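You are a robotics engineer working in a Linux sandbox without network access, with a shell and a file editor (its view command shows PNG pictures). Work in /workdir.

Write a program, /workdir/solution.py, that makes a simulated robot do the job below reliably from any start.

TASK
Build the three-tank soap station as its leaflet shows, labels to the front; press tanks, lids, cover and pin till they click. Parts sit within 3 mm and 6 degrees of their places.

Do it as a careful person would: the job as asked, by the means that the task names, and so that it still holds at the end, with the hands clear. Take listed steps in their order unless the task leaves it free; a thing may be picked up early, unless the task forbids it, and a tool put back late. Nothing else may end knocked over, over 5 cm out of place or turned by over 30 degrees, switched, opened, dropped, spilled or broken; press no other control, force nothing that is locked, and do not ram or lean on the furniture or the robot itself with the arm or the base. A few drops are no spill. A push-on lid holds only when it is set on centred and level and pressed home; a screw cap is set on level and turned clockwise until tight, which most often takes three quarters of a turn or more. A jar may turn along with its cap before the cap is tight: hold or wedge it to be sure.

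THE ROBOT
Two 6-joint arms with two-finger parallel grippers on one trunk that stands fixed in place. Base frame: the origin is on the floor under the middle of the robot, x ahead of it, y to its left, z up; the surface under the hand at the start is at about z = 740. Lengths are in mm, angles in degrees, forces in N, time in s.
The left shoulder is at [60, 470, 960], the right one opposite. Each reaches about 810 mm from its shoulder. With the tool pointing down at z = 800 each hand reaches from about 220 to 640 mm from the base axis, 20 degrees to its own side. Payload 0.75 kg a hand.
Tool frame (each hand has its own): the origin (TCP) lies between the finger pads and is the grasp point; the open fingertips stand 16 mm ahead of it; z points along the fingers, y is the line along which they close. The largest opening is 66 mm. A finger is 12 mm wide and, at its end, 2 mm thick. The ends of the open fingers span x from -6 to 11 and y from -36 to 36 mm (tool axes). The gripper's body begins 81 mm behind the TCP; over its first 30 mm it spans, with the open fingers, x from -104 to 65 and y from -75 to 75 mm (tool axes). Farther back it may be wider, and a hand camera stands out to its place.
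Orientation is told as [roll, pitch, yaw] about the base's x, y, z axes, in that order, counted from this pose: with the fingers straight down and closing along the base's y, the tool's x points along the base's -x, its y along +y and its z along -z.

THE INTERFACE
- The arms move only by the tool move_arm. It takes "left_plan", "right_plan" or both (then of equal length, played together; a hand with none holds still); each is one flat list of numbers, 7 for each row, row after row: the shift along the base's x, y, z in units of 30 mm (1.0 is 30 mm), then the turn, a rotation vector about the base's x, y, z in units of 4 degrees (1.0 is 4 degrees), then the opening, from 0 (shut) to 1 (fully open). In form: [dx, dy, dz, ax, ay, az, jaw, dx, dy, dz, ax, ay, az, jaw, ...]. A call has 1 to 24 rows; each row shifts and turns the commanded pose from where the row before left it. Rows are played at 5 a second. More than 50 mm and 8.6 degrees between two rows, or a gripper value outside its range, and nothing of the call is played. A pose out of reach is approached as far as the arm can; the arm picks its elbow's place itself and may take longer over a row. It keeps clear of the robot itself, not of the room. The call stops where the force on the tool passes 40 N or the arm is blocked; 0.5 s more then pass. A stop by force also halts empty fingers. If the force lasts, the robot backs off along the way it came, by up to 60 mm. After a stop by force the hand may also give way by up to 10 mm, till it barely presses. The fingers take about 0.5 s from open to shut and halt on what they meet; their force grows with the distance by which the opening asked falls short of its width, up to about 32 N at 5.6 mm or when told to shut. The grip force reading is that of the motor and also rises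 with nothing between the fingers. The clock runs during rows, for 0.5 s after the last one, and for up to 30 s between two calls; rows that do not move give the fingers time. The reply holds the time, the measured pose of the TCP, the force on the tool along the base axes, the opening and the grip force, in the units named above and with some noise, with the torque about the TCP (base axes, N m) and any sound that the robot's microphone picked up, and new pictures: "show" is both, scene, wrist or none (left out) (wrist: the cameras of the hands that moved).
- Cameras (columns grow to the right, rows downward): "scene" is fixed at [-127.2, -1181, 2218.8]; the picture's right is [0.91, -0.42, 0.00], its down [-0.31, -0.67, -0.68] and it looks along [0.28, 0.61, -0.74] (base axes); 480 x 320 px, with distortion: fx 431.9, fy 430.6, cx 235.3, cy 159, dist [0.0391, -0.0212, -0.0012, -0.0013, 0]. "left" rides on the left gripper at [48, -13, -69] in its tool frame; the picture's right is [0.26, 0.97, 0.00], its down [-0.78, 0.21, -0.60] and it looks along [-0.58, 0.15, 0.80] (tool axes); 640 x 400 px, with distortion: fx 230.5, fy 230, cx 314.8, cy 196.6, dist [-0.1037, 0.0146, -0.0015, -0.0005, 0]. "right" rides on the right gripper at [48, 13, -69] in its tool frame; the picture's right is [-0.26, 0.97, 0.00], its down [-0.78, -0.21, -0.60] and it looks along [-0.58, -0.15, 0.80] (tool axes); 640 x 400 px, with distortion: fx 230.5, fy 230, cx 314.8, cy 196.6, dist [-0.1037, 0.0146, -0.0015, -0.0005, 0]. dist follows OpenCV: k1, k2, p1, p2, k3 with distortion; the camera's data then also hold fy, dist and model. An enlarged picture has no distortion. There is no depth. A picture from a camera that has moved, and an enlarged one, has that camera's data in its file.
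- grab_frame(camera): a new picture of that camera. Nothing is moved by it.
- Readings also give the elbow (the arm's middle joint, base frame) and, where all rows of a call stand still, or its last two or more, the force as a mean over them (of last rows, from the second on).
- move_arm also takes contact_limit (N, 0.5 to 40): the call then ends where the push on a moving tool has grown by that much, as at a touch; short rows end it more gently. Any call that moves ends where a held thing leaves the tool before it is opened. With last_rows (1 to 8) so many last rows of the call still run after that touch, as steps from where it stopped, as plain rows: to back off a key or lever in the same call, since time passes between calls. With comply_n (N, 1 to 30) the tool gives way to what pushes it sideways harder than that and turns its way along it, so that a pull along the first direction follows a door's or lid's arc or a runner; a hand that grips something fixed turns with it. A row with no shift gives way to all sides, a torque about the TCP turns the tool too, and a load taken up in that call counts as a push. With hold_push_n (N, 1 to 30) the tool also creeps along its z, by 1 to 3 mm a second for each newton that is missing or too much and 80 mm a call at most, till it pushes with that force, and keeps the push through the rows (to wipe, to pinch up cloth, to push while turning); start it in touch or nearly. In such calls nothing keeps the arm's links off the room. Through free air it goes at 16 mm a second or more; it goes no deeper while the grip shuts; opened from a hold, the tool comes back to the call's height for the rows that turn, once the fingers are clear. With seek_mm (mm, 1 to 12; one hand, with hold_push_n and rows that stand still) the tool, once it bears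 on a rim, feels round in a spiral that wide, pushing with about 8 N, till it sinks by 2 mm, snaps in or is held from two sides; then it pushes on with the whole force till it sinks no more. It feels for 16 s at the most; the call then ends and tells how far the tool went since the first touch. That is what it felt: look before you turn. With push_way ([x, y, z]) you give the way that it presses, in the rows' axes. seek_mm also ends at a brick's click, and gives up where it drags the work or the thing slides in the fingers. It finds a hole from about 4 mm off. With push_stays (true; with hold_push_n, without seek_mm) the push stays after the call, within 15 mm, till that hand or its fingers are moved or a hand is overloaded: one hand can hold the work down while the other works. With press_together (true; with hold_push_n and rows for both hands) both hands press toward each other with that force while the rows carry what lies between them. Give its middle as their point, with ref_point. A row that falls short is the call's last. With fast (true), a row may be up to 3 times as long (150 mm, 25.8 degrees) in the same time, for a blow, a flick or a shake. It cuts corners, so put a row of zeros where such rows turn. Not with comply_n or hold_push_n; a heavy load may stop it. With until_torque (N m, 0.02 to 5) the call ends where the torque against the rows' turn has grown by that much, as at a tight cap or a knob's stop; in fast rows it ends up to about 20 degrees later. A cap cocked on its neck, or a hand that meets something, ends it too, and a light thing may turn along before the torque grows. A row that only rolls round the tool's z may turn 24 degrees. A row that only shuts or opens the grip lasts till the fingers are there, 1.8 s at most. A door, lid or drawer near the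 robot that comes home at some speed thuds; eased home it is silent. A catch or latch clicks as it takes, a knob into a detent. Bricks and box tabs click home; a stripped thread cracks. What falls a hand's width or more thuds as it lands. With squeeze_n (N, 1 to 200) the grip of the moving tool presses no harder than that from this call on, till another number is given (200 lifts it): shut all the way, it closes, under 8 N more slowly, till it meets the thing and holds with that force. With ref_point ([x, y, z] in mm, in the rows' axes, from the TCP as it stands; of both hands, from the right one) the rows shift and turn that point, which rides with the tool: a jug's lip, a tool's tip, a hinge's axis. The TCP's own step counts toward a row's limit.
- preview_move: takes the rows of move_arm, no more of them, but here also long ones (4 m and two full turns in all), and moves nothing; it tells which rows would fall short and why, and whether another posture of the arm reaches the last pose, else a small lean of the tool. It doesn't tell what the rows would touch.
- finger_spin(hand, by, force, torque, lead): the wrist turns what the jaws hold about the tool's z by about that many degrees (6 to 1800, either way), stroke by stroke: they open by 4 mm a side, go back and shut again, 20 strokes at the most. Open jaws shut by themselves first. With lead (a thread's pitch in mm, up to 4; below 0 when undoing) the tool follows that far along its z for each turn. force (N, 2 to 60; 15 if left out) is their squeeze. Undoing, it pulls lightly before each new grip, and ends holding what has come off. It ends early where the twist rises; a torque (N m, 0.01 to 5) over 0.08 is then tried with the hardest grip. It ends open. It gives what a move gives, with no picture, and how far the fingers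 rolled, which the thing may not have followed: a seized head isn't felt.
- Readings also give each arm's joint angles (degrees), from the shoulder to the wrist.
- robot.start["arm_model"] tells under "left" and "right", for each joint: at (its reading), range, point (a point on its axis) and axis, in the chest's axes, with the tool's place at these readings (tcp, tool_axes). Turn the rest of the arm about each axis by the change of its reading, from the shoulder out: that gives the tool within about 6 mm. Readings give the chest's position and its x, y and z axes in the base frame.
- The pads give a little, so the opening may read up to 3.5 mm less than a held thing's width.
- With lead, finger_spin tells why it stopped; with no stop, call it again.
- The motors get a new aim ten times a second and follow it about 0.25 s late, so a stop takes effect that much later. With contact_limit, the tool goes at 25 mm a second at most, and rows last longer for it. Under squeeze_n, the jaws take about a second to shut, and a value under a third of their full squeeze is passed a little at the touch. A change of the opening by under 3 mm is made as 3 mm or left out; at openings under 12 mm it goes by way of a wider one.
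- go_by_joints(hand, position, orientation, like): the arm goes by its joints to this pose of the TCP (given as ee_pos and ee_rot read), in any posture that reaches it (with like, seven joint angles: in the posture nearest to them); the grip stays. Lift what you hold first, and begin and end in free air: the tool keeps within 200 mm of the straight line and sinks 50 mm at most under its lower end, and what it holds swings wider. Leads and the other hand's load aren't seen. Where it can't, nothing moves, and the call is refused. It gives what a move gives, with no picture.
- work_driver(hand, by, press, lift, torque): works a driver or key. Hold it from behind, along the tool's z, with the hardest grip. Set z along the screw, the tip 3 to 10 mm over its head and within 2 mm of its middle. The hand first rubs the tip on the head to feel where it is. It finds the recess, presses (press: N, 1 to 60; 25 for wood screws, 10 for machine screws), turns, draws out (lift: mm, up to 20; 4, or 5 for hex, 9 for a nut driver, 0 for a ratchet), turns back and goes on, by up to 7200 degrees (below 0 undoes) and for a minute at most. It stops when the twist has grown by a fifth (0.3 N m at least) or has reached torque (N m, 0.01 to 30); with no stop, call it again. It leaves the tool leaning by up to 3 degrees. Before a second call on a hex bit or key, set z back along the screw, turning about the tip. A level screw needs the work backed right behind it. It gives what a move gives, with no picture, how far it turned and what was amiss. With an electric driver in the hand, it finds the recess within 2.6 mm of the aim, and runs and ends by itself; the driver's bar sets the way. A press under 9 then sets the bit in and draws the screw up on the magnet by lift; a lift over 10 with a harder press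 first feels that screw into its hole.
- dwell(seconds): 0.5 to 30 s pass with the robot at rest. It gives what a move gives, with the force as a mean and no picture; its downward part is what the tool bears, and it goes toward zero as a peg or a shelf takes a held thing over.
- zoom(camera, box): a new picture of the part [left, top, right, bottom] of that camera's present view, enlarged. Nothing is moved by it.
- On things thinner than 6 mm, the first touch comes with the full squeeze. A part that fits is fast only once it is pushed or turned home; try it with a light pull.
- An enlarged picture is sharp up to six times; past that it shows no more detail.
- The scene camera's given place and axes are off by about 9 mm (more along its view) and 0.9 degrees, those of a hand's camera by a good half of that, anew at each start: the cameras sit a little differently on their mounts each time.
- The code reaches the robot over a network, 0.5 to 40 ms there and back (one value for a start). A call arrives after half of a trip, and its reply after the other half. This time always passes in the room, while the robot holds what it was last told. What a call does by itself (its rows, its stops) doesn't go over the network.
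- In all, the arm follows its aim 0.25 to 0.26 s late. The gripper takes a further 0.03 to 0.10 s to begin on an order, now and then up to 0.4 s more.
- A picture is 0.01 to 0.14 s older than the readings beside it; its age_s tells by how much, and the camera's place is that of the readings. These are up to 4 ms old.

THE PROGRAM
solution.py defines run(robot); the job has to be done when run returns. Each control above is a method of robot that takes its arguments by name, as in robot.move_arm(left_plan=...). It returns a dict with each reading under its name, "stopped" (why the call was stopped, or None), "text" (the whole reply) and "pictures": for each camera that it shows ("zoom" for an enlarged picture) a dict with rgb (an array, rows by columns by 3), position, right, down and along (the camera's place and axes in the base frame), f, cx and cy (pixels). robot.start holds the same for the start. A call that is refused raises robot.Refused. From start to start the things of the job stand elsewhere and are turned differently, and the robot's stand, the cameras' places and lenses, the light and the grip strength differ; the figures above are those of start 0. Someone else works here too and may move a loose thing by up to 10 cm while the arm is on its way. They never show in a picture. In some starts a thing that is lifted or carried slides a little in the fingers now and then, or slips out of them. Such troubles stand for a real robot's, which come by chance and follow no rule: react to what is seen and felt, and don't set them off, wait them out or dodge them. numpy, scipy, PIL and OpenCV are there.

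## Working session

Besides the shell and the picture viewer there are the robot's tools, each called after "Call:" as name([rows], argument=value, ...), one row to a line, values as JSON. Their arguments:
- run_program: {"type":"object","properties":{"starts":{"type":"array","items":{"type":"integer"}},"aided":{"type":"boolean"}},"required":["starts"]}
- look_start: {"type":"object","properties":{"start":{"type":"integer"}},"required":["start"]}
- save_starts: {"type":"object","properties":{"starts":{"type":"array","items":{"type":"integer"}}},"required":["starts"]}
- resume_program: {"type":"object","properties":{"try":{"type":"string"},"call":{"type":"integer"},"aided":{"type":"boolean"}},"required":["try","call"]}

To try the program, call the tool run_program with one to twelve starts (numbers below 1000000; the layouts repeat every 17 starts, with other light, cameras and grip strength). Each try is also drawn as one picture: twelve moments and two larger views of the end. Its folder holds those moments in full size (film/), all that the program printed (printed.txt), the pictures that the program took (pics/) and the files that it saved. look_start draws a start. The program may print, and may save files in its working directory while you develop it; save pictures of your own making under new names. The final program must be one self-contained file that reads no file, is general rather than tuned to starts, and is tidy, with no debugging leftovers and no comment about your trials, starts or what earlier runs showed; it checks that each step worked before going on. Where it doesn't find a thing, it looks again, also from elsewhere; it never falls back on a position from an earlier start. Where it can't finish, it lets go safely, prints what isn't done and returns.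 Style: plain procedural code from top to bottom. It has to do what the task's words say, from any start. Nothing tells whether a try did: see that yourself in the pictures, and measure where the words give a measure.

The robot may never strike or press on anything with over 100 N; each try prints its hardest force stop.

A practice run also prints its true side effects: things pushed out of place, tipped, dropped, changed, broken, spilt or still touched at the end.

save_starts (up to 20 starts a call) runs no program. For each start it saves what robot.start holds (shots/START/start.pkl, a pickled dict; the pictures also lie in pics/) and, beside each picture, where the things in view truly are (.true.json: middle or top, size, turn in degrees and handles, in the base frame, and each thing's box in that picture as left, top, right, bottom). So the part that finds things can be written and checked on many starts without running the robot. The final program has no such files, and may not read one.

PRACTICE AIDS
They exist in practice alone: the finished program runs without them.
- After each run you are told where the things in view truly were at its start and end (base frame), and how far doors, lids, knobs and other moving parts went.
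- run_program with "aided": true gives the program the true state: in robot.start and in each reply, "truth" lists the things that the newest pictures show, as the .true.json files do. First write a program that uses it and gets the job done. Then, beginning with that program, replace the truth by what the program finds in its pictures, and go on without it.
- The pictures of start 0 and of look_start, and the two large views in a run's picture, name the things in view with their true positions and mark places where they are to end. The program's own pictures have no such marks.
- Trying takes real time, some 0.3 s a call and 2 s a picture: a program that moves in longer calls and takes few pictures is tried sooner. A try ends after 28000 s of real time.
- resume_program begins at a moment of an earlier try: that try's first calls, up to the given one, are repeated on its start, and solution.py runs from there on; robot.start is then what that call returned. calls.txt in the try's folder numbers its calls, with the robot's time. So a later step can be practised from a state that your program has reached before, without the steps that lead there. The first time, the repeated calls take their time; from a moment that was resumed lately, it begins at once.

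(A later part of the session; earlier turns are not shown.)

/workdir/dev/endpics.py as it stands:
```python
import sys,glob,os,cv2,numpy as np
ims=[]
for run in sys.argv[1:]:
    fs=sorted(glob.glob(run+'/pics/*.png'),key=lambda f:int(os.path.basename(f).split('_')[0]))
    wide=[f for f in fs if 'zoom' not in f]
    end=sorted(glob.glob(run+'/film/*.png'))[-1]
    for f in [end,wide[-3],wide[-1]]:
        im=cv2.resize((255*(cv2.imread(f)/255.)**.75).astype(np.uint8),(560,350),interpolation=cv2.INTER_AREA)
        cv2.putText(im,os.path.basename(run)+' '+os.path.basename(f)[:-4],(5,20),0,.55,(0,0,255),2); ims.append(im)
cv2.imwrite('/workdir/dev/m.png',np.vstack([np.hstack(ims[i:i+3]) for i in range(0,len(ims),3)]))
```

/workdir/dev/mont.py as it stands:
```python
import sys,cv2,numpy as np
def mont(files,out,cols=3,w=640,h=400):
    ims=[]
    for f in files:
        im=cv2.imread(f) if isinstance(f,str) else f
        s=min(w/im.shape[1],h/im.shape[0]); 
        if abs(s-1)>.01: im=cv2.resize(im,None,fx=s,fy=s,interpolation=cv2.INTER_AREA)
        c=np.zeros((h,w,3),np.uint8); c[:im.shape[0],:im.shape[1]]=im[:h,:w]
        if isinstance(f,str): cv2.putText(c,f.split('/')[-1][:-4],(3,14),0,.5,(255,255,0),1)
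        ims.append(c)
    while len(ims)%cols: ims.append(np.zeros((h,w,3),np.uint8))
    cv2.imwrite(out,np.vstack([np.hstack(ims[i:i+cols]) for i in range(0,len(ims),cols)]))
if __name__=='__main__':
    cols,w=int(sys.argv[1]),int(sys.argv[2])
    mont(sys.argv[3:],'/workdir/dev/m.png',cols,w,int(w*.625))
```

View /workdir/dev/m.png

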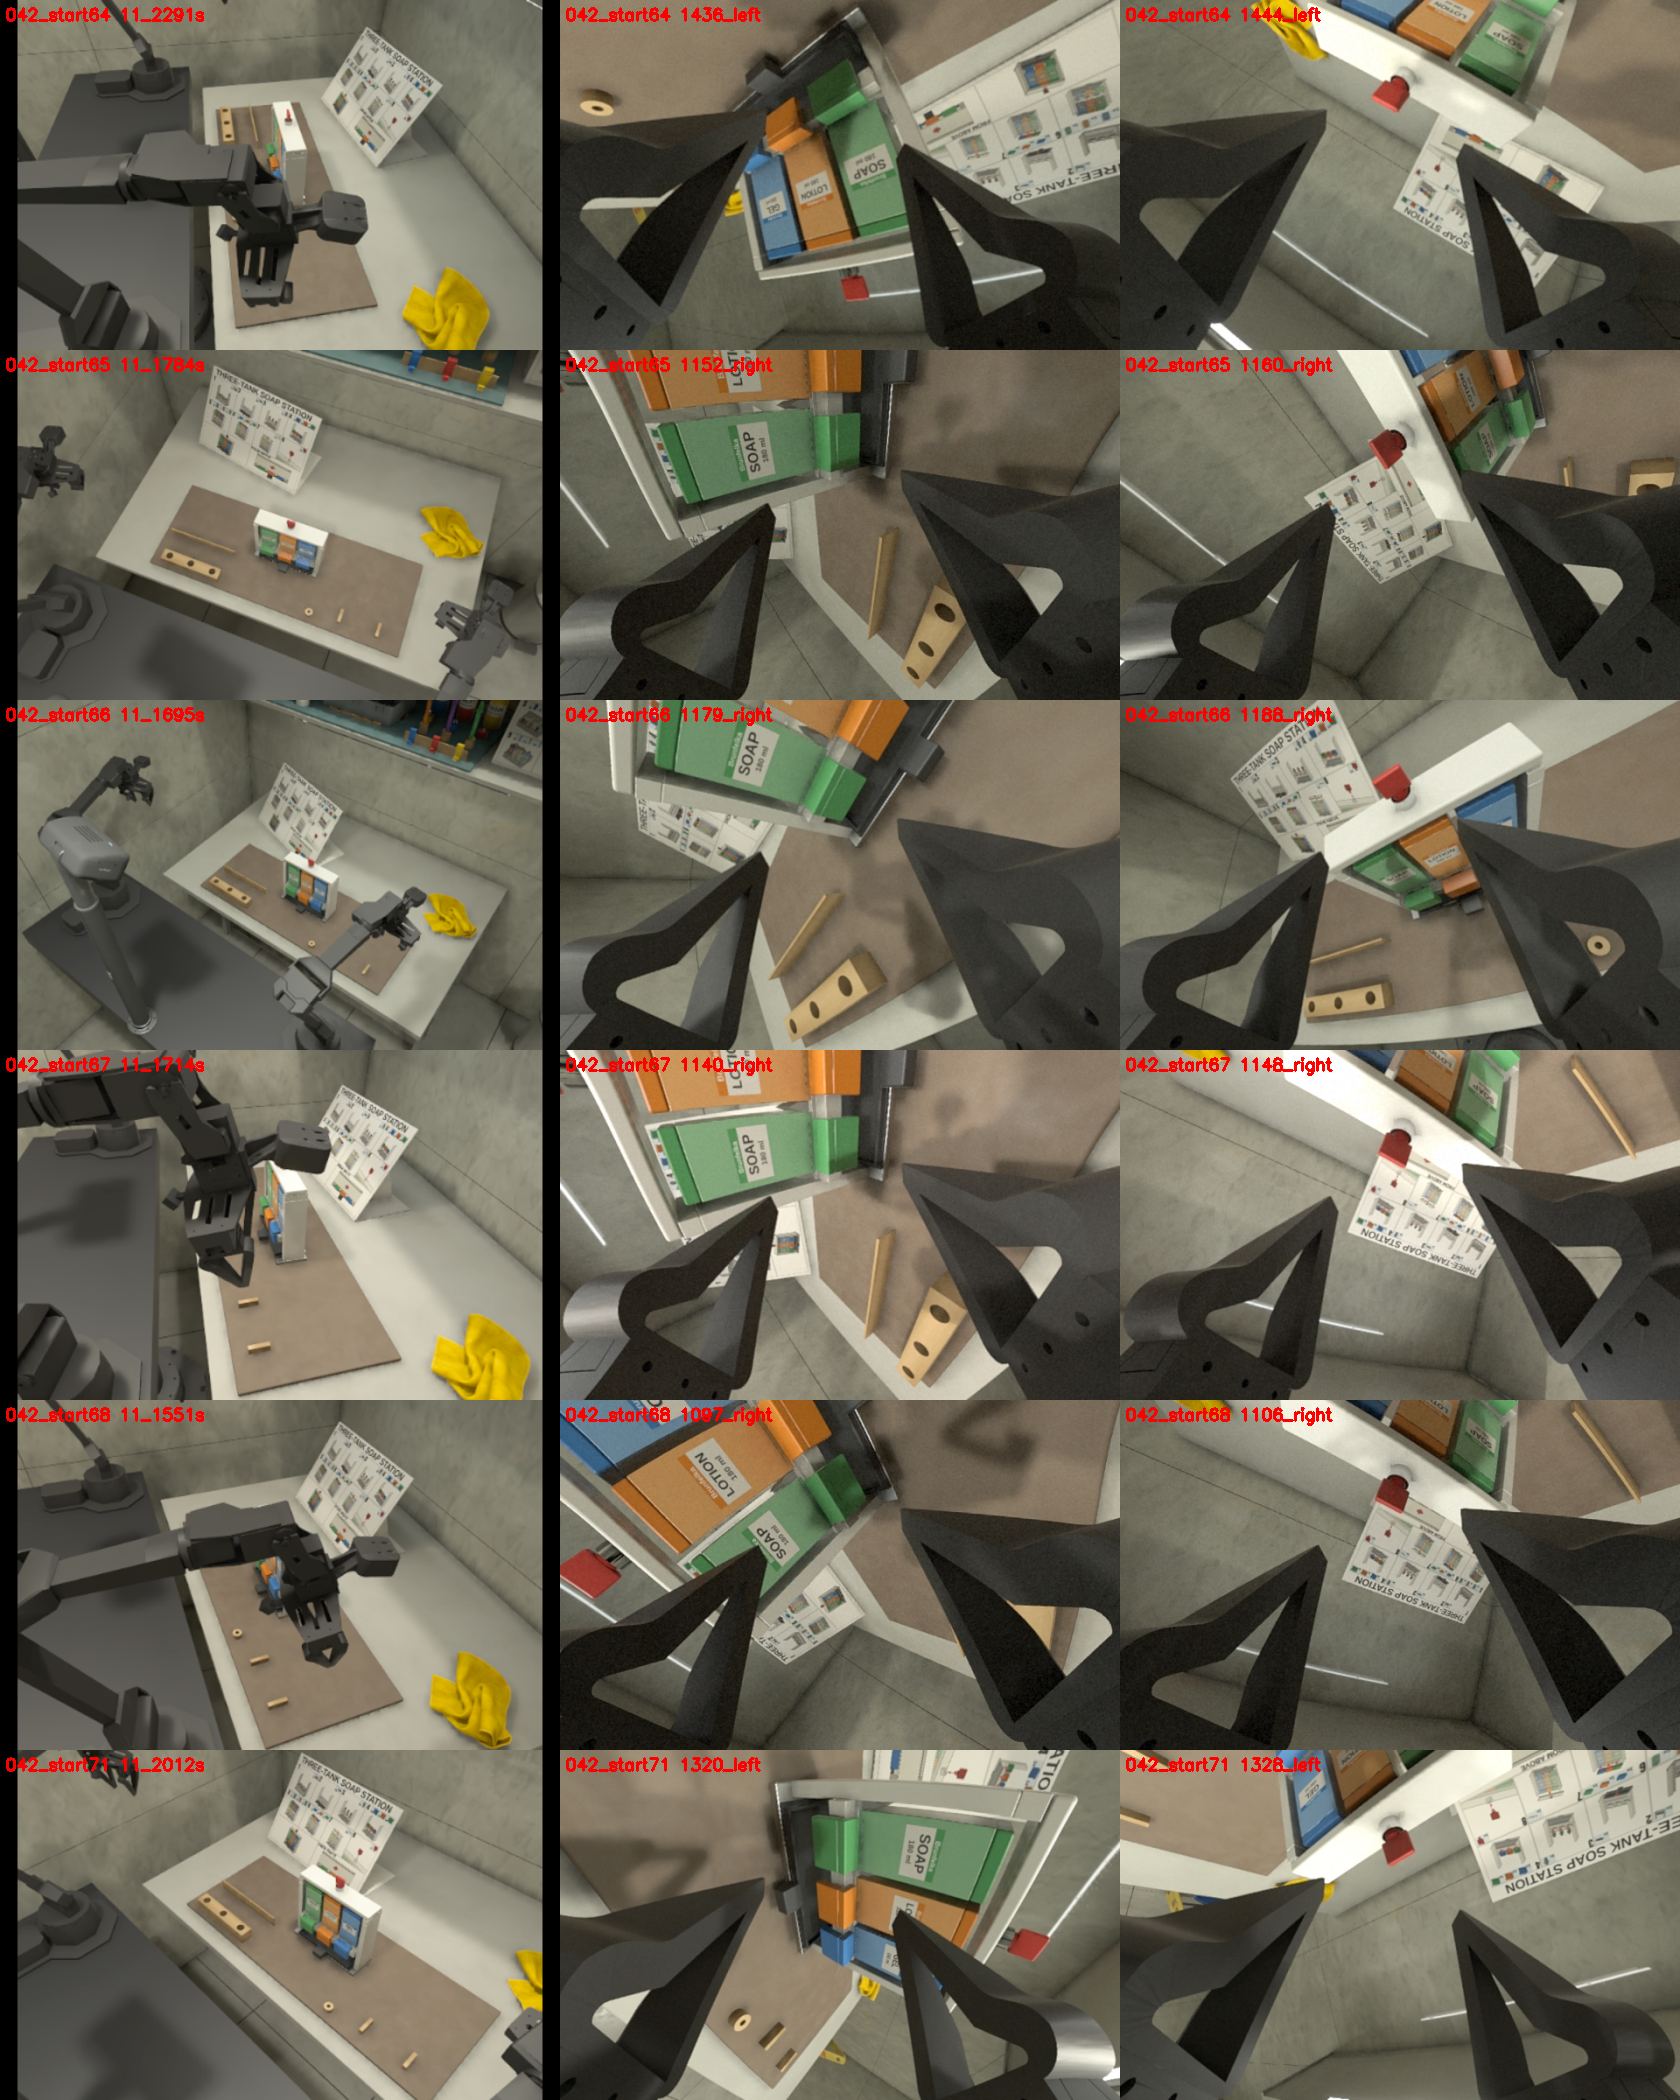

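Call:
run_program(starts=[69,70,72,73,74,75], aided=false)

```text
start 69: the program ran to its end; ended at 1553 s after 1040 calls; force stops 1, the hardest at 41 N; side effects: none; picture: runs/043_start69/film.png
truly, at the start (base frame, mm): drip pan middle [559.0, 240.0, 758.0], turned -90.0 degrees; pump unit middle [401.0, 326.0, 776.0], turned -14.0 degrees; green push plate middle [416.0, 68.0, 768.0], turned -16.0 degrees; pump unit middle [345.0, 230.0, 778.0], turned -90.0 degrees; orange push plate middle [469.0, 291.0, 768.0], turned 148.0 degrees; pump unit middle [380.0, 143.0, 776.0], turned 62.0 degrees; blue push plate middle [461.0, 204.0, 768.0], turned 77.0 degrees; soap tank middle [590.0, -420.0, 799.0], turned -90.0 degrees; soap lid middle [475.0, -330.0, 758.0], turned -90.0 degrees; lotion tank middle [590.0, -240.0, 799.0], turned -90.0 degrees; lotion lid middle [475.0, -420.0, 758.0], turned -90.0 degrees; gel tank middle [590.0, -330.0, 799.0], turned -90.0 degrees; gel lid middle [519.0, -224.0, 758.0], turned 39.0 degrees; top cover middle [365.0, -330.0, 772.0], turned -90.0 degrees; lock pin middle [296.0, -366.0, 748.0], turned 30.0 degrees; tank stand middle [495.0, -50.0, 850.0], turned -90.0 degrees
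truly, at the end (base frame, mm): drip pan middle [480.0, -48.0, 768.0], turned -90.0 degrees; green push plate middle [463.0, 10.0, 818.0], turned -90.0 degrees; orange push plate middle [463.0, -51.0, 818.0], turned -90.0 degrees; blue push plate middle [463.0, -110.0, 818.0], turned -90.0 degrees; soap tank middle [500.0, 10.0, 881.0], turned -90.0 degrees; soap lid middle [500.0, 10.0, 933.0], turned -90.0 degrees; lotion tank middle [500.0, -50.0, 881.0], turned -90.0 degrees; lotion lid middle [500.0, -50.0, 933.0], turned -90.0 degrees; gel tank middle [500.0, -110.0, 881.0], turned -90.0 degrees; gel lid middle [500.0, -110.0, 933.0], turned 90.0 degrees; top cover middle [500.0, -50.0, 956.0], turned 90.0 degrees; lock pin middle [500.0, -50.0, 981.0], turned 90.0 degrees
the soap pump is not where it seemed to be
the blue push plate does not lie as it did
the left arm stopped: stopped in row 2 (left hand): the force on the tool passed its limit at 41 N (the readings are from after the stop); the commanded pose is now the measured one
The soap station is built.

start 70: the program ran to its end; ended at 1813 s after 1152 calls; force stops 0; side effects: none; picture: runs/043_start70/film.png
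truly, at the start (base frame, mm): drip pan middle [559.0, 240.0, 758.0], turned -90.0 degrees; pump unit middle [345.0, 305.0, 778.0], turned -90.0 degrees; green push plate middle [433.0, 150.0, 772.0], turned -90.0 degrees; pump unit middle [395.0, 235.0, 776.0], turned 69.0 degrees; orange push plate middle [433.0, 310.0, 772.0], turned -90.0 degrees; pump unit middle [477.0, 225.0, 776.0], turned 94.0 degrees; blue push plate middle [348.0, 366.0, 768.0], turned -176.0 degrees; soap tank middle [605.0, -440.0, 773.0], turned -178.0 degrees; soap lid middle [475.0, -330.0, 758.0], turned -90.0 degrees; lotion tank middle [590.0, -240.0, 799.0], turned -90.0 degrees; lotion lid middle [527.0, -432.0, 758.0], turned -161.0 degrees; gel tank middle [590.0, -330.0, 799.0], turned -90.0 degrees; gel lid middle [324.0, -114.0, 758.0], turned 53.0 degrees; top cover middle [365.0, -330.0, 772.0], turned -90.0 degrees; lock pin middle [296.0, -302.0, 748.0], turned 33.0 degrees; tank stand middle [495.0, -50.0, 850.0], turned -90.0 degrees
truly, at the end (base frame, mm): drip pan middle [480.0, -48.0, 768.0], turned -90.0 degrees; green push plate middle [463.0, 11.0, 818.0], turned -90.0 degrees; orange push plate middle [463.0, -49.0, 818.0], turned -90.0 degrees; blue push plate middle [464.0, -109.0, 818.0], turned -90.0 degrees; soap tank middle [501.0, 11.0, 881.0], turned -90.0 degrees; soap lid middle [501.0, 11.0, 933.0], turned -90.0 degrees; lotion tank middle [501.0, -49.0, 881.0], turned -90.0 degrees; lotion lid middle [501.0, -49.0, 933.0], turned 90.0 degrees; gel tank middle [501.0, -109.0, 881.0], turned -90.0 degrees; gel lid middle [501.0, -109.0, 933.0], turned -90.0 degrees; top cover middle [501.0, -49.0, 956.0], turned 90.0 degrees; lock pin middle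 [500.0, -49.0, 981.0], turned 90.0 degrees
the left arm stopped: stopped in row 9 (left hand): the held thing left the tool; the commanded pose is now the measured one
the right arm stopped: stopped in row 10 (right hand): the held thing left the tool; the commanded pose is now the measured one
the stand is not seen where it was
the stand is not seen where it was
The soap station is built.

start 72: the program ran to its end; ended at 1956 s after 1220 calls; force stops 1, the hardest at 40 N; side effects: none; picture: runs/043_start72/film.png
truly, at the start (base frame, mm): drip pan middle [559.0, 140.0, 758.0], turned -90.0 degrees; pump unit middle [345.0, 205.0, 778.0], turned -90.0 degrees; green push plate middle [472.0, 35.0, 760.0], turned 126.0 degrees; pump unit middle [345.0, 130.0, 778.0], turned -90.0 degrees; orange push plate middle [474.0, 168.0, 768.0], turned 82.0 degrees; pump unit middle [407.0, 138.0, 776.0], turned -59.0 degrees; blue push plate middle [401.0, 289.0, 750.0], turned 75.0 degrees; soap tank middle [590.0, -520.0, 799.0], turned -90.0 degrees; soap lid middle [475.0, -430.0, 758.0], turned -90.0 degrees; lotion tank middle [575.0, -315.0, 773.0], turned -58.0 degrees; lotion lid middle [468.0, -500.0, 758.0], turned 12.0 degrees; gel tank middle [590.0, -430.0, 799.0], turned -90.0 degrees; gel lid middle [299.0, -148.0, 755.0], turned 100.0 degrees; top cover middle [370.0, -456.0, 772.0], turned -78.0 degrees; lock pin middle [375.0, -210.0, 756.0], turned 45.0 degrees; tank stand middle [495.0, -150.0, 850.0], turned -90.0 degrees
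truly, at the end (base frame, mm): drip pan middle [480.0, -149.0, 768.0], turned -90.0 degrees; green push plate middle [464.0, -89.0, 818.0], turned -90.0 degrees; orange push plate middle [464.0, -150.0, 818.0], turned -90.0 degrees; blue push plate middle [464.0, -210.0, 818.0], turned -90.0 degrees; soap tank middle [501.0, -90.0, 881.0], turned -90.0 degrees; soap lid middle [501.0, -90.0, 933.0], turned -90.0 degrees; lotion tank middle [501.0, -150.0, 881.0], turned -90.0 degrees; lotion lid middle [501.0, -150.0, 933.0], turned -90.0 degrees; gel tank middle [501.0, -210.0, 881.0], turned -90.0 degrees; gel lid middle [501.0, -210.0, 933.0], turned 90.0 degrees; top cover middle [501.0, -150.0, 956.0], turned -90.0 degrees; lock pin middle [501.0, -150.0, 981.0], turned 90.0 degrees
the right arm stopped: stopped in row 4 (right hand): the held thing left the tool; the commanded pose is now the measured one
the right arm stopped: stopped in row 2 (right hand): the force on the tool passed its limit at 40 N (the readings are from after the stop); the commanded pose is now the measured one
the right arm stopped: stopped in row 11 (right hand): the held thing left the tool; the commanded pose is now the measured one
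the right arm stopped: stopped in row 6 (right hand): the held thing left the tool; the commanded pose is now the measured one
The soap station is built.

start 73: the program ran to its end; ended at 1485 s after 995 calls; force stops 0; side effects: none; picture: runs/043_start73/film.png
truly, at the start (base frame, mm): drip pan middle [559.0, 240.0, 758.0], turned -90.0 degrees; pump unit middle [396.0, 251.0, 776.0], turned -96.0 degrees; green push plate middle [469.0, 154.0, 768.0], turned -69.0 degrees; pump unit middle [345.0, 230.0, 778.0], turned -90.0 degrees; orange push plate middle [472.0, 265.0, 768.0], turned -87.0 degrees; pump unit middle [403.0, 334.0, 776.0], turned 24.0 degrees; blue push plate middle [392.0, 153.0, 768.0], turned 121.0 degrees; soap tank middle [605.0, -464.0, 773.0], turned 34.0 degrees; soap lid middle [504.0, -328.0, 758.0], turned 160.0 degrees; lotion tank middle [613.0, -243.0, 773.0], turned -36.0 degrees; lotion lid middle [531.0, -421.0, 758.0], turned 89.0 degrees; gel tank middle [590.0, -330.0, 799.0], turned -90.0 degrees; gel lid middle [369.0, -36.0, 758.0], turned -93.0 degrees; top cover middle [365.0, -330.0, 772.0], turned -90.0 degrees; lock pin middle [372.0, 65.0, 756.0], turned -59.0 degrees; tank stand middle [495.0, -50.0, 850.0], turned -90.0 degrees
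truly, at the end (base frame, mm): drip pan middle [480.0, -50.0, 768.0], turned -90.0 degrees; green push plate middle [464.0, 10.0, 818.0], turned -90.0 degrees; orange push plate middle [464.0, -49.0, 818.0], turned -90.0 degrees; blue push plate middle [464.0, -109.0, 818.0], turned -90.0 degrees; soap tank middle [501.0, 11.0, 881.0], turned -90.0 degrees; soap lid middle [501.0, 11.0, 933.0], turned -90.0 degrees; lotion tank middle [501.0, -49.0, 881.0], turned -90.0 degrees; lotion lid middle [501.0, -49.0, 933.0], turned 90.0 degrees; gel tank middle [501.0, -109.0, 881.0], turned -90.0 degrees; gel lid middle [501.0, -109.0, 933.0], turned -90.0 degrees; top cover middle [501.0, -49.0, 956.0], turned -90.0 degrees; lock pin middle [501.0, -49.0, 981.0], turned 89.0 degrees
The soap station is built.

start 74: the program ran to its end; ended at 1617 s after 1054 calls; force stops 0; side effects: none; picture: runs/043_start74/film.png
truly, at the start (base frame, mm): drip pan middle [473.0, 187.0, 758.0], turned 89.0 degrees; pump unit middle [295.0, 255.0, 778.0], turned -90.0 degrees; green push plate middle [408.0, 54.0, 768.0], turned -104.0 degrees; pump unit middle [295.0, 180.0, 778.0], turned -90.0 degrees; orange push plate middle [383.0, 260.0, 772.0], turned -90.0 degrees; pump unit middle [354.0, 126.0, 776.0], turned -156.0 degrees; blue push plate middle [486.0, 372.0, 750.0], turned -22.0 degrees; soap tank middle [546.0, -520.0, 773.0], turned 67.0 degrees; soap lid middle [441.0, -398.0, 758.0], turned -118.0 degrees; lotion tank middle [540.0, -290.0, 799.0], turned -90.0 degrees; lotion lid middle [445.0, -487.0, 758.0], turned 34.0 degrees; gel tank middle [540.0, -380.0, 799.0], turned -90.0 degrees; gel lid middle [305.0, -107.0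, 758.0], turned -65.0 degrees; top cover middle [315.0, -380.0, 772.0], turned -90.0 degrees; lock pin middle [425.0, -306.0, 756.0], turned -50.0 degrees; tank stand middle [445.0, -100.0, 850.0], turned -90.0 degrees
truly, at the end (base frame, mm): drip pan middle [430.0, -99.0, 768.0], turned -90.0 degrees; green push plate middle [414.0, -40.0, 818.0], turned -90.0 degrees; orange push plate middle [414.0, -100.0, 818.0], turned -90.0 degrees; blue push plate middle [414.0, -160.0, 818.0], turned -90.0 degrees; soap tank middle [451.0, -40.0, 881.0], turned -90.0 degrees; soap lid middle [451.0, -40.0, 933.0], turned 90.0 degrees; lotion tank middle [451.0, -100.0, 881.0], turned -90.0 degrees; lotion lid middle [451.0, -100.0, 933.0], turned -90.0 degrees; gel tank middle [451.0, -160.0, 881.0], turned -90.0 degrees; gel lid middle [451.0, -160.0, 933.0], turned -90.0 degrees; top cover middle [451.0, -100.0, 956.0], turned 90.0 degrees; lock pin middle [451.0, -100.0, 981.0], turned 90.0 degrees
The soap station is built.

start 75: the program ran to its end; ended at 1680 s after 1077 calls; force stops 1, the hardest at 40 N; side effects: none; picture: runs/043_start75/film.png
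truly, at the start (base frame, mm): drip pan middle [516.0, 358.0, 758.0], turned -83.0 degrees; pump unit middle [384.0, 296.0, 776.0], turned -19.0 degrees; green push plate middle [461.0, 121.0, 769.0], turned 24.0 degrees; pump unit middle [384.0, 244.0, 776.0], turned -117.0 degrees; orange push plate middle [433.0, 310.0, 772.0], turned -90.0 degrees; pump unit middle [512.0, 185.0, 776.0], turned 21.0 degrees; blue push plate middle [627.0, 215.0, 768.0], turned -64.0 degrees; soap tank middle [590.0, -420.0, 799.0], turned -90.0 degrees; soap lid middle [524.0, -344.0, 758.0], turned 173.0 degrees; lotion tank middle [577.0, -246.0, 773.0], turned 20.0 degrees; lotion lid middle [449.0, -332.0, 758.0], turned -70.0 degrees; gel tank middle [590.0, -330.0, 799.0], turned -90.0 degrees; gel lid middle [385.0, -102.0, 758.0], turned 168.0 degrees; top cover middle [365.0, -330.0, 772.0], turned -90.0 degrees; lock pin middle [413.0, -219.0, 756.0], turned 89.0 degrees; tank stand middle [495.0, -50.0, 850.0], turned -90.0 degrees
truly, at the end (base frame, mm): drip pan middle [479.0, -50.0, 768.0], turned -90.0 degrees; green push plate middle [463.0, 9.0, 818.0], turned -90.0 degrees; pump unit middle [500.0, 10.0, 822.0], turned -164.0 degrees; orange push plate middle [463.0, -49.0, 818.0], turned -90.0 degrees; pump unit middle [500.0, -50.0, 822.0], turned -21.0 degrees; blue push plate middle [463.0, -110.0, 818.0], turned -90.0 degrees; soap tank middle [500.0, 10.0, 881.0], turned -90.0 degrees; soap lid middle [500.0, 10.0, 933.0], turned -89.0 degrees; lotion tank middle [500.0, -50.0, 881.0], turned -90.0 degrees; lotion lid middle [500.0, -50.0, 933.0], turned 90.0 degrees; gel tank middle [500.0, -110.0, 881.0], turned -90.0 degrees; gel lid middle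 [500.0, -110.0, 933.0], turned -90.0 degrees; top cover middle [500.0, -50.0, 956.0], turned 90.0 degrees; lock pin middle [500.0, -50.0, 981.0], turned 90.0 degrees
the green push plate does not lie as it did
the right arm stopped: stopped in row 2 (right hand): the force on the tool passed its limit at 40 N (the readings are from after the stop); the commanded pose is now the measured one
The soap station is built.
```

```bash
cd /workdir; cmp solution.py dev/solution_final_b.py && echo same; python3 dev/endpics.py runs/043_start69 runs/043_start70 runs/043_start72 runs/043_start73 runs/043_start74 runs/043_start75; for r in runs/04[23]_*; do echo "$r slips $(grep -c 'held thing left' $r/printed.txt) knocks $(grep -c knocked $r/printed.txt) stops $(grep -c 'passed its limit' $r/printed.txt)"; done
```

```text
same
runs/042_start64 slips 3 knocks 1 stops 2
runs/042_start65 slips 0 knocks 0 stops 0
runs/042_start66 slips 1 knocks 0 stops 0
runs/042_start67 slips 0 knocks 1 stops 1
runs/042_start68 slips 0 knocks 0 stops 1
runs/042_start71 slips 0 knocks 0 stops 0
runs/043_start69 slips 0 knocks 0 stops 1
runs/043_start70 slips 2 knocks 0 stops 0
runs/043_start72 slips 3 knocks 0 stops 1
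runs/043_start73 slips 0 knocks 0 stops 0
runs/043_start74 slips 0 knocks 0 stops 0
runs/043_start75 slips 0 knocks 0 stops 1
```

View /workdir/dev/m.png

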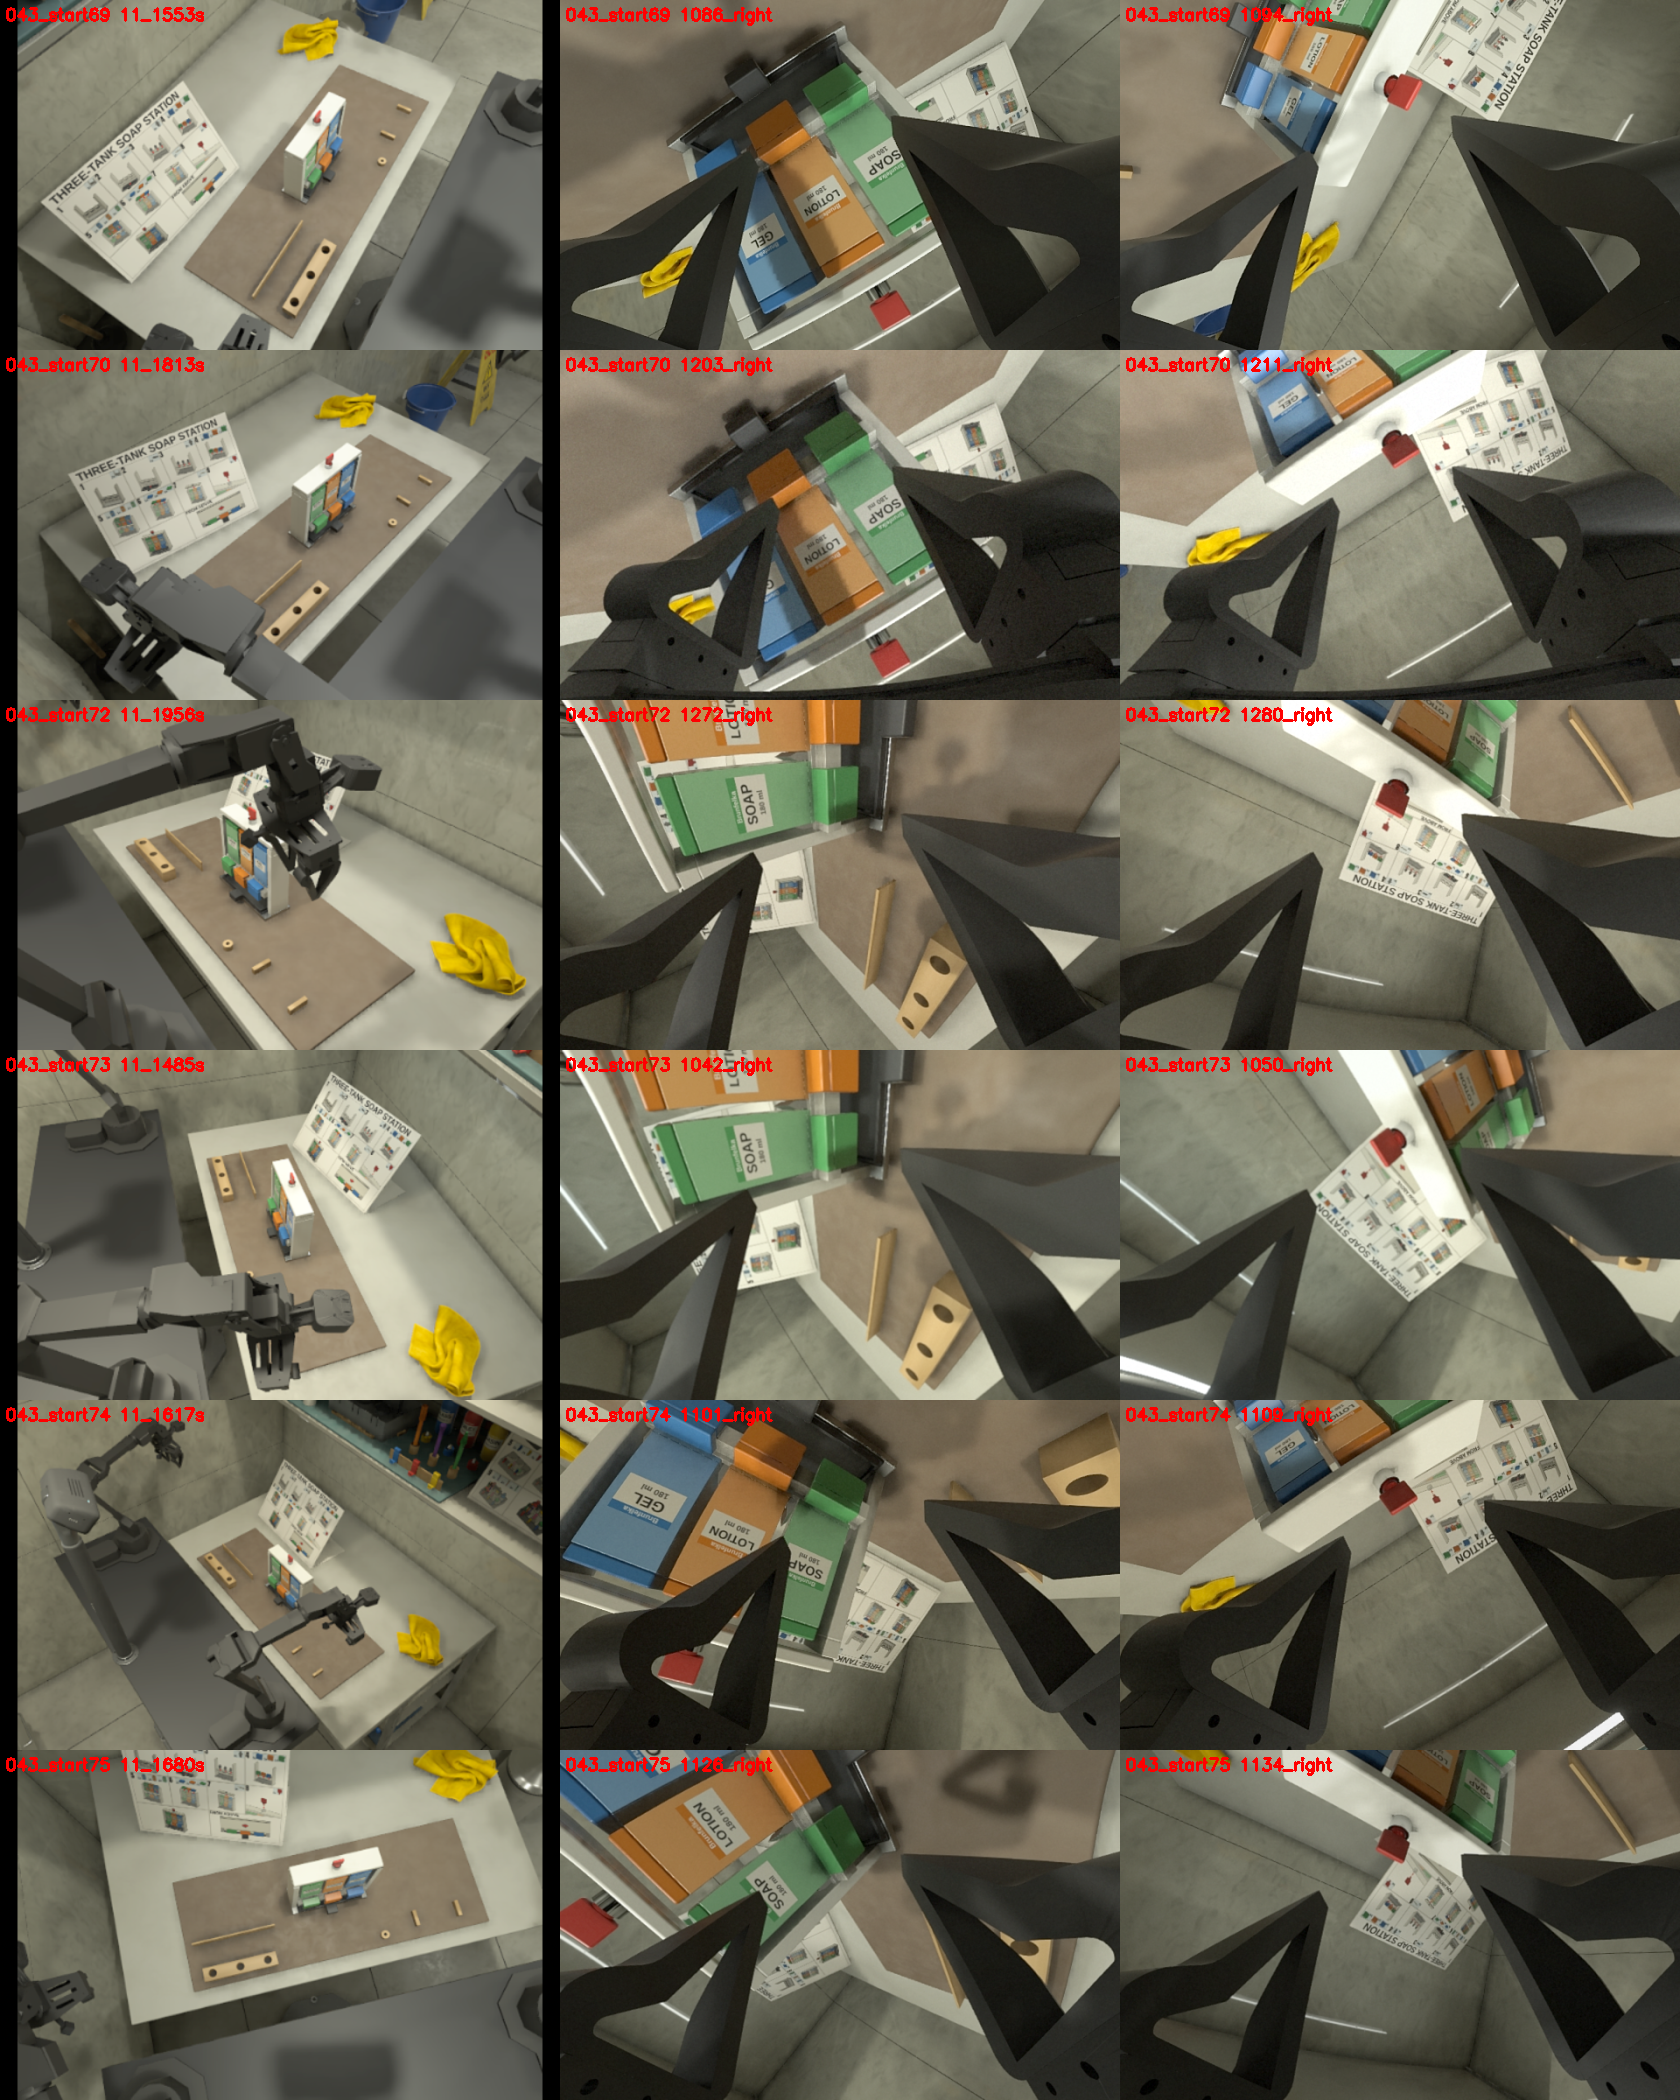

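Call:
run_program(starts=[76,77,78,79,80], aided=false)

```text
start 76: the program ran to its end; ended at 1540 s after 1025 calls; force stops 2, the hardest at 42 N; side effects: none; picture: runs/044_start76/film.png
truly, at the start (base frame, mm): drip pan middle [509.0, 290.0, 758.0], turned -90.0 degrees; pump unit middle [295.0, 355.0, 778.0], turned -90.0 degrees; green push plate middle [423.0, 184.0, 760.0], turned 124.0 degrees; pump unit middle [295.0, 280.0, 778.0], turned -90.0 degrees; orange push plate middle [415.0, 368.0, 768.0], turned 129.0 degrees; pump unit middle [419.0, 279.0, 776.0], turned 82.0 degrees; blue push plate middle [445.0, 424.0, 758.0], turned -174.0 degrees; soap tank middle [540.0, -370.0, 799.0], turned -90.0 degrees; soap lid middle [425.0, -280.0, 758.0], turned -90.0 degrees; lotion tank middle [540.0, -190.0, 799.0], turned -90.0 degrees; lotion lid middle [413.0, -388.0, 758.0], turned -64.0 degrees; gel tank middle [540.0, -280.0, 799.0], turned -90.0 degrees; gel lid middle [288.0, -64.0, 758.0], turned 49.0 degrees; top cover middle [315.0, -280.0, 772.0], turned -90.0 degrees; lock pin middle [446.0, -162.0, 756.0], turned -28.0 degrees; tank stand middle [445.0, 0.0, 850.0], turned -90.0 degrees
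truly, at the end (base frame, mm): drip pan middle [429.0, -1.0, 768.0], turned -90.0 degrees; green push plate middle [413.0, 60.0, 818.0], turned -90.0 degrees; orange push plate middle [413.0, 0.0, 818.0], turned -90.0 degrees; blue push plate middle [413.0, -61.0, 818.0], turned -90.0 degrees; soap tank middle [450.0, 59.0, 881.0], turned -90.0 degrees; soap lid middle [450.0, 59.0, 933.0], turned -90.0 degrees; lotion tank middle [450.0, 0.0, 881.0], turned -90.0 degrees; lotion lid middle [450.0, 0.0, 933.0], turned -90.0 degrees; gel tank middle [450.0, -60.0, 881.0], turned -90.0 degrees; gel lid middle [450.0, -60.0, 933.0], turned -90.0 degrees; top cover middle [450.0, 0.0, 956.0], turned 90.0 degrees; lock pin middle [450.0, 0.0, 981.0], turned 90.0 degrees
the orange push plate is not where it seemed to be
the green push plate does not lie as it did
the left arm stopped: stopped in row 2 (left hand): the force on the tool passed its limit at 42 N (the readings are from after the stop); the commanded pose is now the measured one
the right arm stopped: stopped in row 2 (right hand): the force on the tool passed its limit at 40 N (the readings are from after the stop); the commanded pose is now the measured one
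The soap station is built.

start 77: the program ran to its end; ended at 1595 s after 831 calls; force stops 0; side effects: none; picture: runs/044_start77/film.png
truly, at the start (base frame, mm): drip pan middle [609.0, 240.0, 758.0], turned -90.0 degrees; pump unit middle [450.0, 291.0, 776.0], turned 49.0 degrees; green push plate middle [475.0, 101.0, 768.0], turned -15.0 degrees; pump unit middle [395.0, 230.0, 778.0], turned -90.0 degrees; orange push plate middle [515.0, 318.0, 768.0], turned 52.0 degrees; pump unit middle [383.0, 352.0, 776.0], turned -44.0 degrees; blue push plate middle [524.0, 168.0, 768.0], turned 16.0 degrees; soap tank middle [640.0, -420.0, 799.0], turned -90.0 degrees; soap lid middle [525.0, -330.0, 758.0], turned -90.0 degrees; lotion tank middle [624.0, -195.0, 773.0], turned -3.0 degrees; lotion lid middle [559.0, -412.0, 758.0], turned -170.0 degrees; gel tank middle [640.0, -330.0, 799.0], turned -90.0 degrees; gel lid middle [356.0, -344.0, 758.0], turned -101.0 degrees; top cover middle [445.0, -416.0, 768.0], turned -87.0 degrees; lock pin middle [562.0, -182.0, 756.0], turned 172.0 degrees; tank stand middle [545.0, -50.0, 850.0], turned -90.0 degrees
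truly, at the end (base frame, mm): drip pan middle [529.0, -50.0, 768.0], turned -90.0 degrees; pump unit middle [659.0, -115.0, 763.0], turned 104.0 degrees; green push plate middle [475.0, 101.0, 768.0], turned -15.0 degrees; pump unit middle [551.0, -50.0, 822.0], turned -3.0 degrees; orange push plate middle [515.0, 318.0, 768.0], turned 52.0 degrees; pump unit middle [551.0, 9.0, 822.0], turned 52.0 degrees; blue push plate middle [524.0, 168.0, 768.0], turned 16.0 degrees; soap tank middle [640.0, -420.0, 799.0], turned -90.0 degrees; soap lid middle [525.0, -330.0, 758.0], turned -90.0 degrees; lotion tank middle [624.0, -195.0, 773.0], turned -3.0 degrees; lotion lid middle [559.0, -412.0, 758.0], turned -170.0 degrees; gel tank middle [640.0, -330.0, 799.0], turned -90.0 degrees; gel lid middle [356.0, -343.0, 757.0], turned -100.0 degrees; top cover middle [446.0, -416.0, 768.0], turned -88.0 degrees; lock pin middle [562.0, -182.0, 756.0], turned 172.0 degrees
the gel pump is not seen in the hand
the gel pump does not sit in its place
the gel pump is not where it seemed to be
the gel pump is not where it seemed to be
the gel pump is not where it seemed to be
the gel pump is not found
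the gel pump is not where it seemed to be
the gel pump is not where it seemed to be
the gel pump is not where it seemed to be
the gel pump is not found
the gel pump could not be fitted
Not fitted: gel pump, orange push plate, green push plate, blue push plate, lotion tank, soap tank, gel tank, lotion lid, soap lid, gel lid, top cover, lock pin

start 78: the program ran to its end; ended at 1792 s after 1134 calls; force stops 1, the hardest at 47 N; side effects: none; picture: runs/044_start78/film.png
truly, at the start (base frame, mm): drip pan middle [570.0, 121.0, 758.0], turned 102.0 degrees; pump unit middle [382.0, 183.0, 776.0], turned -40.0 degrees; green push plate middle [417.0, 7.0, 770.0], turned 18.0 degrees; pump unit middle [345.0, 130.0, 778.0], turned -90.0 degrees; orange push plate middle [466.0, 187.0, 768.0], turned 142.0 degrees; pump unit middle [345.0, 55.0, 778.0], turned -90.0 degrees; blue push plate middle [445.0, 325.0, 750.0], turned 19.0 degrees; soap tank middle [590.0, -520.0, 799.0], turned -90.0 degrees; soap lid middle [489.0, -448.0, 758.0], turned 64.0 degrees; lotion tank middle [590.0, -340.0, 799.0], turned -90.0 degrees; lotion lid middle [475.0, -520.0, 758.0], turned -90.0 degrees; gel tank middle [590.0, -430.0, 799.0], turned -90.0 degrees; gel lid middle [485.0, -355.0, 758.0], turned -46.0 degrees; top cover middle [365.0, -430.0, 772.0], turned -90.0 degrees; lock pin middle [315.0, -144.0, 756.0], turned -11.0 degrees; tank stand middle [495.0, -150.0, 850.0], turned -90.0 degrees
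truly, at the end (base frame, mm): drip pan middle [480.0, -149.0, 768.0], turned -90.0 degrees; green push plate middle [464.0, -91.0, 818.0], turned -90.0 degrees; orange push plate middle [464.0, -151.0, 818.0], turned -90.0 degrees; blue push plate middle [464.0, -211.0, 818.0], turned -90.0 degrees; soap tank middle [501.0, -90.0, 881.0], turned -90.0 degrees; soap lid middle [501.0, -90.0, 933.0], turned 91.0 degrees; lotion tank middle [501.0, -150.0, 881.0], turned -90.0 degrees; lotion lid middle [501.0, -150.0, 933.0], turned -90.0 degrees; gel tank middle [501.0, -210.0, 881.0], turned -90.0 degrees; gel lid middle [501.0, -210.0, 933.0], turned -89.0 degrees; top cover middle [501.0, -150.0, 956.0], turned 90.0 degrees; lock pin middle [501.0, -150.0, 981.0], turned 90.0 degrees
the drip pan does not lie as it did
the drip pan has slid too far to be fitted
this grip does not bring the drip pan to its seat
the right arm stopped: stopped in row 2 (right hand): the force on the tool passed its limit at 47 N (the readings are from after the stop); the commanded pose is now the measured one
The soap station is built.

start 79: the program ran to its end; ended at 1902 s after 1173 calls; force stops 1, the hardest at 42 N; side effects: none; picture: runs/044_start79/film.png
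truly, at the start (base frame, mm): drip pan middle [509.0, 190.0, 758.0], turned -90.0 degrees; pump unit middle [295.0, 255.0, 778.0], turned -90.0 degrees; green push plate middle [457.0, 55.0, 768.0], turned -79.0 degrees; pump unit middle [295.0, 180.0, 778.0], turned -90.0 degrees; orange push plate middle [436.0, 213.0, 768.0], turned -84.0 degrees; pump unit middle [295.0, 105.0, 778.0], turned -90.0 degrees; blue push plate middle [409.0, 370.0, 750.0], turned 18.0 degrees; soap tank middle [524.0, -506.0, 773.0], turned -139.0 degrees; soap lid middle [425.0, -380.0, 758.0], turned -90.0 degrees; lotion tank middle [521.0, -267.0, 773.0], turned -116.0 degrees; lotion lid middle [445.0, -486.0, 758.0], turned 74.0 degrees; gel tank middle [540.0, -380.0, 799.0], turned -90.0 degrees; gel lid middle [358.0, -178.0, 758.0], turned 179.0 degrees; top cover middle [315.0, -380.0, 772.0], turned -90.0 degrees; lock pin middle [299.0, 20.0, 756.0], turned 117.0 degrees; tank stand middle [445.0, -100.0, 850.0], turned -90.0 degrees
truly, at the end (base frame, mm): drip pan middle [430.0, -98.0, 768.0], turned -90.0 degrees; green push plate middle [413.0, -40.0, 818.0], turned -90.0 degrees; orange push plate middle [413.0, -100.0, 818.0], turned -90.0 degrees; blue push plate middle [413.0, -159.0, 818.0], turned -90.0 degrees; soap tank middle [450.0, -39.0, 881.0], turned -90.0 degrees; soap lid middle [450.0, -39.0, 933.0], turned -90.0 degrees; lotion tank middle [450.0, -99.0, 881.0], turned -90.0 degrees; lotion lid middle [450.0, -99.0, 933.0], turned -90.0 degrees; gel tank middle [450.0, -159.0, 881.0], turned -90.0 degrees; gel lid middle [450.0, -159.0, 933.0], turned -90.0 degrees; top cover middle [450.0, -99.0, 956.0], turned 90.0 degrees; lock pin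 middle [450.0, -100.0, 981.0], turned 89.0 degrees
the right arm stopped: stopped in row 2 (right hand): the force on the tool passed its limit at 42 N (the readings are from after the stop); the commanded pose is now the measured one
The soap station is built.

start 80: the program ran to its end; ended at 1683 s after 1096 calls; force stops 0; side effects: none; picture: runs/044_start80/film.png
truly, at the start (base frame, mm): drip pan middle [558.0, 110.0, 758.0], turned 74.0 degrees; pump unit middle [345.0, 205.0, 778.0], turned -90.0 degrees; green push plate middle [405.0, -126.0, 768.0], turned -178.0 degrees; pump unit middle [379.0, 145.0, 776.0], turned 166.0 degrees; orange push plate middle [433.0, 210.0, 772.0], turned -90.0 degrees; pump unit middle [418.0, 67.0, 776.0], turned 131.0 degrees; blue push plate middle [477.0, 321.0, 750.0], turned -17.0 degrees; soap tank middle [608.0, -551.0, 773.0], turned -38.0 degrees; soap lid middle [475.0, -430.0, 758.0], turned -90.0 degrees; lotion tank middle [590.0, -340.0, 799.0], turned -90.0 degrees; lotion lid middle [523.0, -513.0, 758.0], turned 34.0 degrees; gel tank middle [590.0, -430.0, 799.0], turned -90.0 degrees; gel lid middle [509.0, -311.0, 758.0], turned 99.0 degrees; top cover middle [365.0, -430.0, 772.0], turned -90.0 degrees; lock pin middle [298.0, -265.0, 749.0], turned 112.0 degrees; tank stand middle [495.0, -150.0, 850.0], turned -90.0 degrees
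truly, at the end (base frame, mm): drip pan middle [480.0, -149.0, 768.0], turned -90.0 degrees; green push plate middle [464.0, -90.0, 818.0], turned -90.0 degrees; orange push plate middle [464.0, -150.0, 818.0], turned -90.0 degrees; blue push plate middle [464.0, -210.0, 818.0], turned -90.0 degrees; soap tank middle [501.0, -90.0, 881.0], turned -90.0 degrees; soap lid middle [501.0, -90.0, 933.0], turned -90.0 degrees; lotion tank middle [501.0, -150.0, 881.0], turned -90.0 degrees; lotion lid middle [501.0, -150.0, 933.0], turned 90.0 degrees; gel tank middle [501.0, -210.0, 881.0], turned -90.0 degrees; gel lid middle [501.0, -210.0, 933.0], turned 90.0 degrees; top cover middle [501.0, -150.0, 956.0], turned 90.0 degrees; lock pin middle [501.0, -150.0, 981.0], turned 89.0 degrees
something has been moved
The soap station is built.
```

```bash
cd /workdir; ls runs/044_start77/pics | grep png | sort -n | tr '\n' ' ' | sed 's/.png//g' | cut -c1-3000; echo; sed -n '/^def pic_of/,/^def /p' dev/lib.py | head; tail -3 runs/044_start77/calls.txt
```

```text
000_left 000_right 000_scene 006_right 010_right 011_zoom 015_right 019_right 024_right 025_zoom 029_right 034_right 039_left 040_zoom 044_left 048_left 053_left 054_zoom 058_left 065_left 069_zoom 074_zoom 080_left 081_zoom 093_zoom 098_left 113_right 114_zoom 125_zoom 128_right 129_zoom 131_right 132_zoom 155_right 156_zoom 163_zoom 166_zoom 172_left 173_zoom 183_zoom 189_left 190_zoom 192_left 193_zoom 240_left 241_zoom 245_zoom 249_zoom 253_left 254_zoom 268_zoom 274_left 275_zoom 278_left 279_zoom 296_left 297_zoom 301_zoom 305_zoom 310_left 311_zoom 322_zoom 327_left 341_right 342_zoom 352_zoom 356_right 357_zoom 364_left 370_right 371_zoom 374_right 375_zoom 395_right 396_zoom 399_right 400_zoom 404_right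 405_zoom 409_right 412_right 416_right 419_right 423_right 426_right 429_right 432_right 435_right 439_right 440_zoom 443_right 446_right 450_right 451_zoom 454_right 459_right 463_left 464_zoom 467_left 470_left 474_left 475_zoom 478_left 484_left 490_right 493_right 497_right 501_left 504_left 508_left 512_right 513_zoom 517_right 520_right 524_right 525_zoom 528_right 532_right 536_left 537_zoom 541_left 544_left 548_left 549_zoom 552_left 557_left 564_right 567_right 570_right 574_left 577_left 582_left 587_right 588_zoom 591_right 594_right 598_right 599_zoom 602_right 607_right 611_left 612_zoom 615_left 618_left 622_left 623_zoom 626_left 631_left 638_right 641_right 644_right 647_right 650_right 653_right 656_right 657_zoom 661_right 664_right 668_right 669_zoom 672_right 676_right 680_left 681_zoom 684_left 687_left 692_left 693_zoom 696_left 701_left 707_right 710_right 714_right 720_left 723_left 727_left 732_right 735_right 738_right 741_right 742_zoom 745_right 749_right 753_right 754_zoom 757_right 761_right 765_left 766_zoom 769_left 772_left 776_left 777_zoom 780_left 786_left 792_right 795_right 799_right 804_left 807_left 811_left 817_right 818_zoom 821_right 824_right 828_right 829_zoom 832_right 836_right 840_left 841_zoom 844_left 847_left 851_left 852_zoom 855_left 861_left 867_right 870_right 874_right 879_left 882_left 886_left 

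def pic_of(run,call):
    fs=[f for f in sorted(glob.glob(run+'/pics/*.png'),key=lambda f:int(os.path.basename(f).split('_')[0])) if not os.path.basename(f).startswith('000')]
    pc=[int(l.split()[0]) for l in open(run+'/calls.txt') if l.split()[-1] in('zoom','grab_frame')]
    return dict(zip(pc[-len(fs):],fs))[call]
def show(run,calls,cols=3,w=640,h=400,gamma=.7):
829 1592.5 s move_arm
830 1594.0 s move_arm
831 1595.1 s move_arm
```

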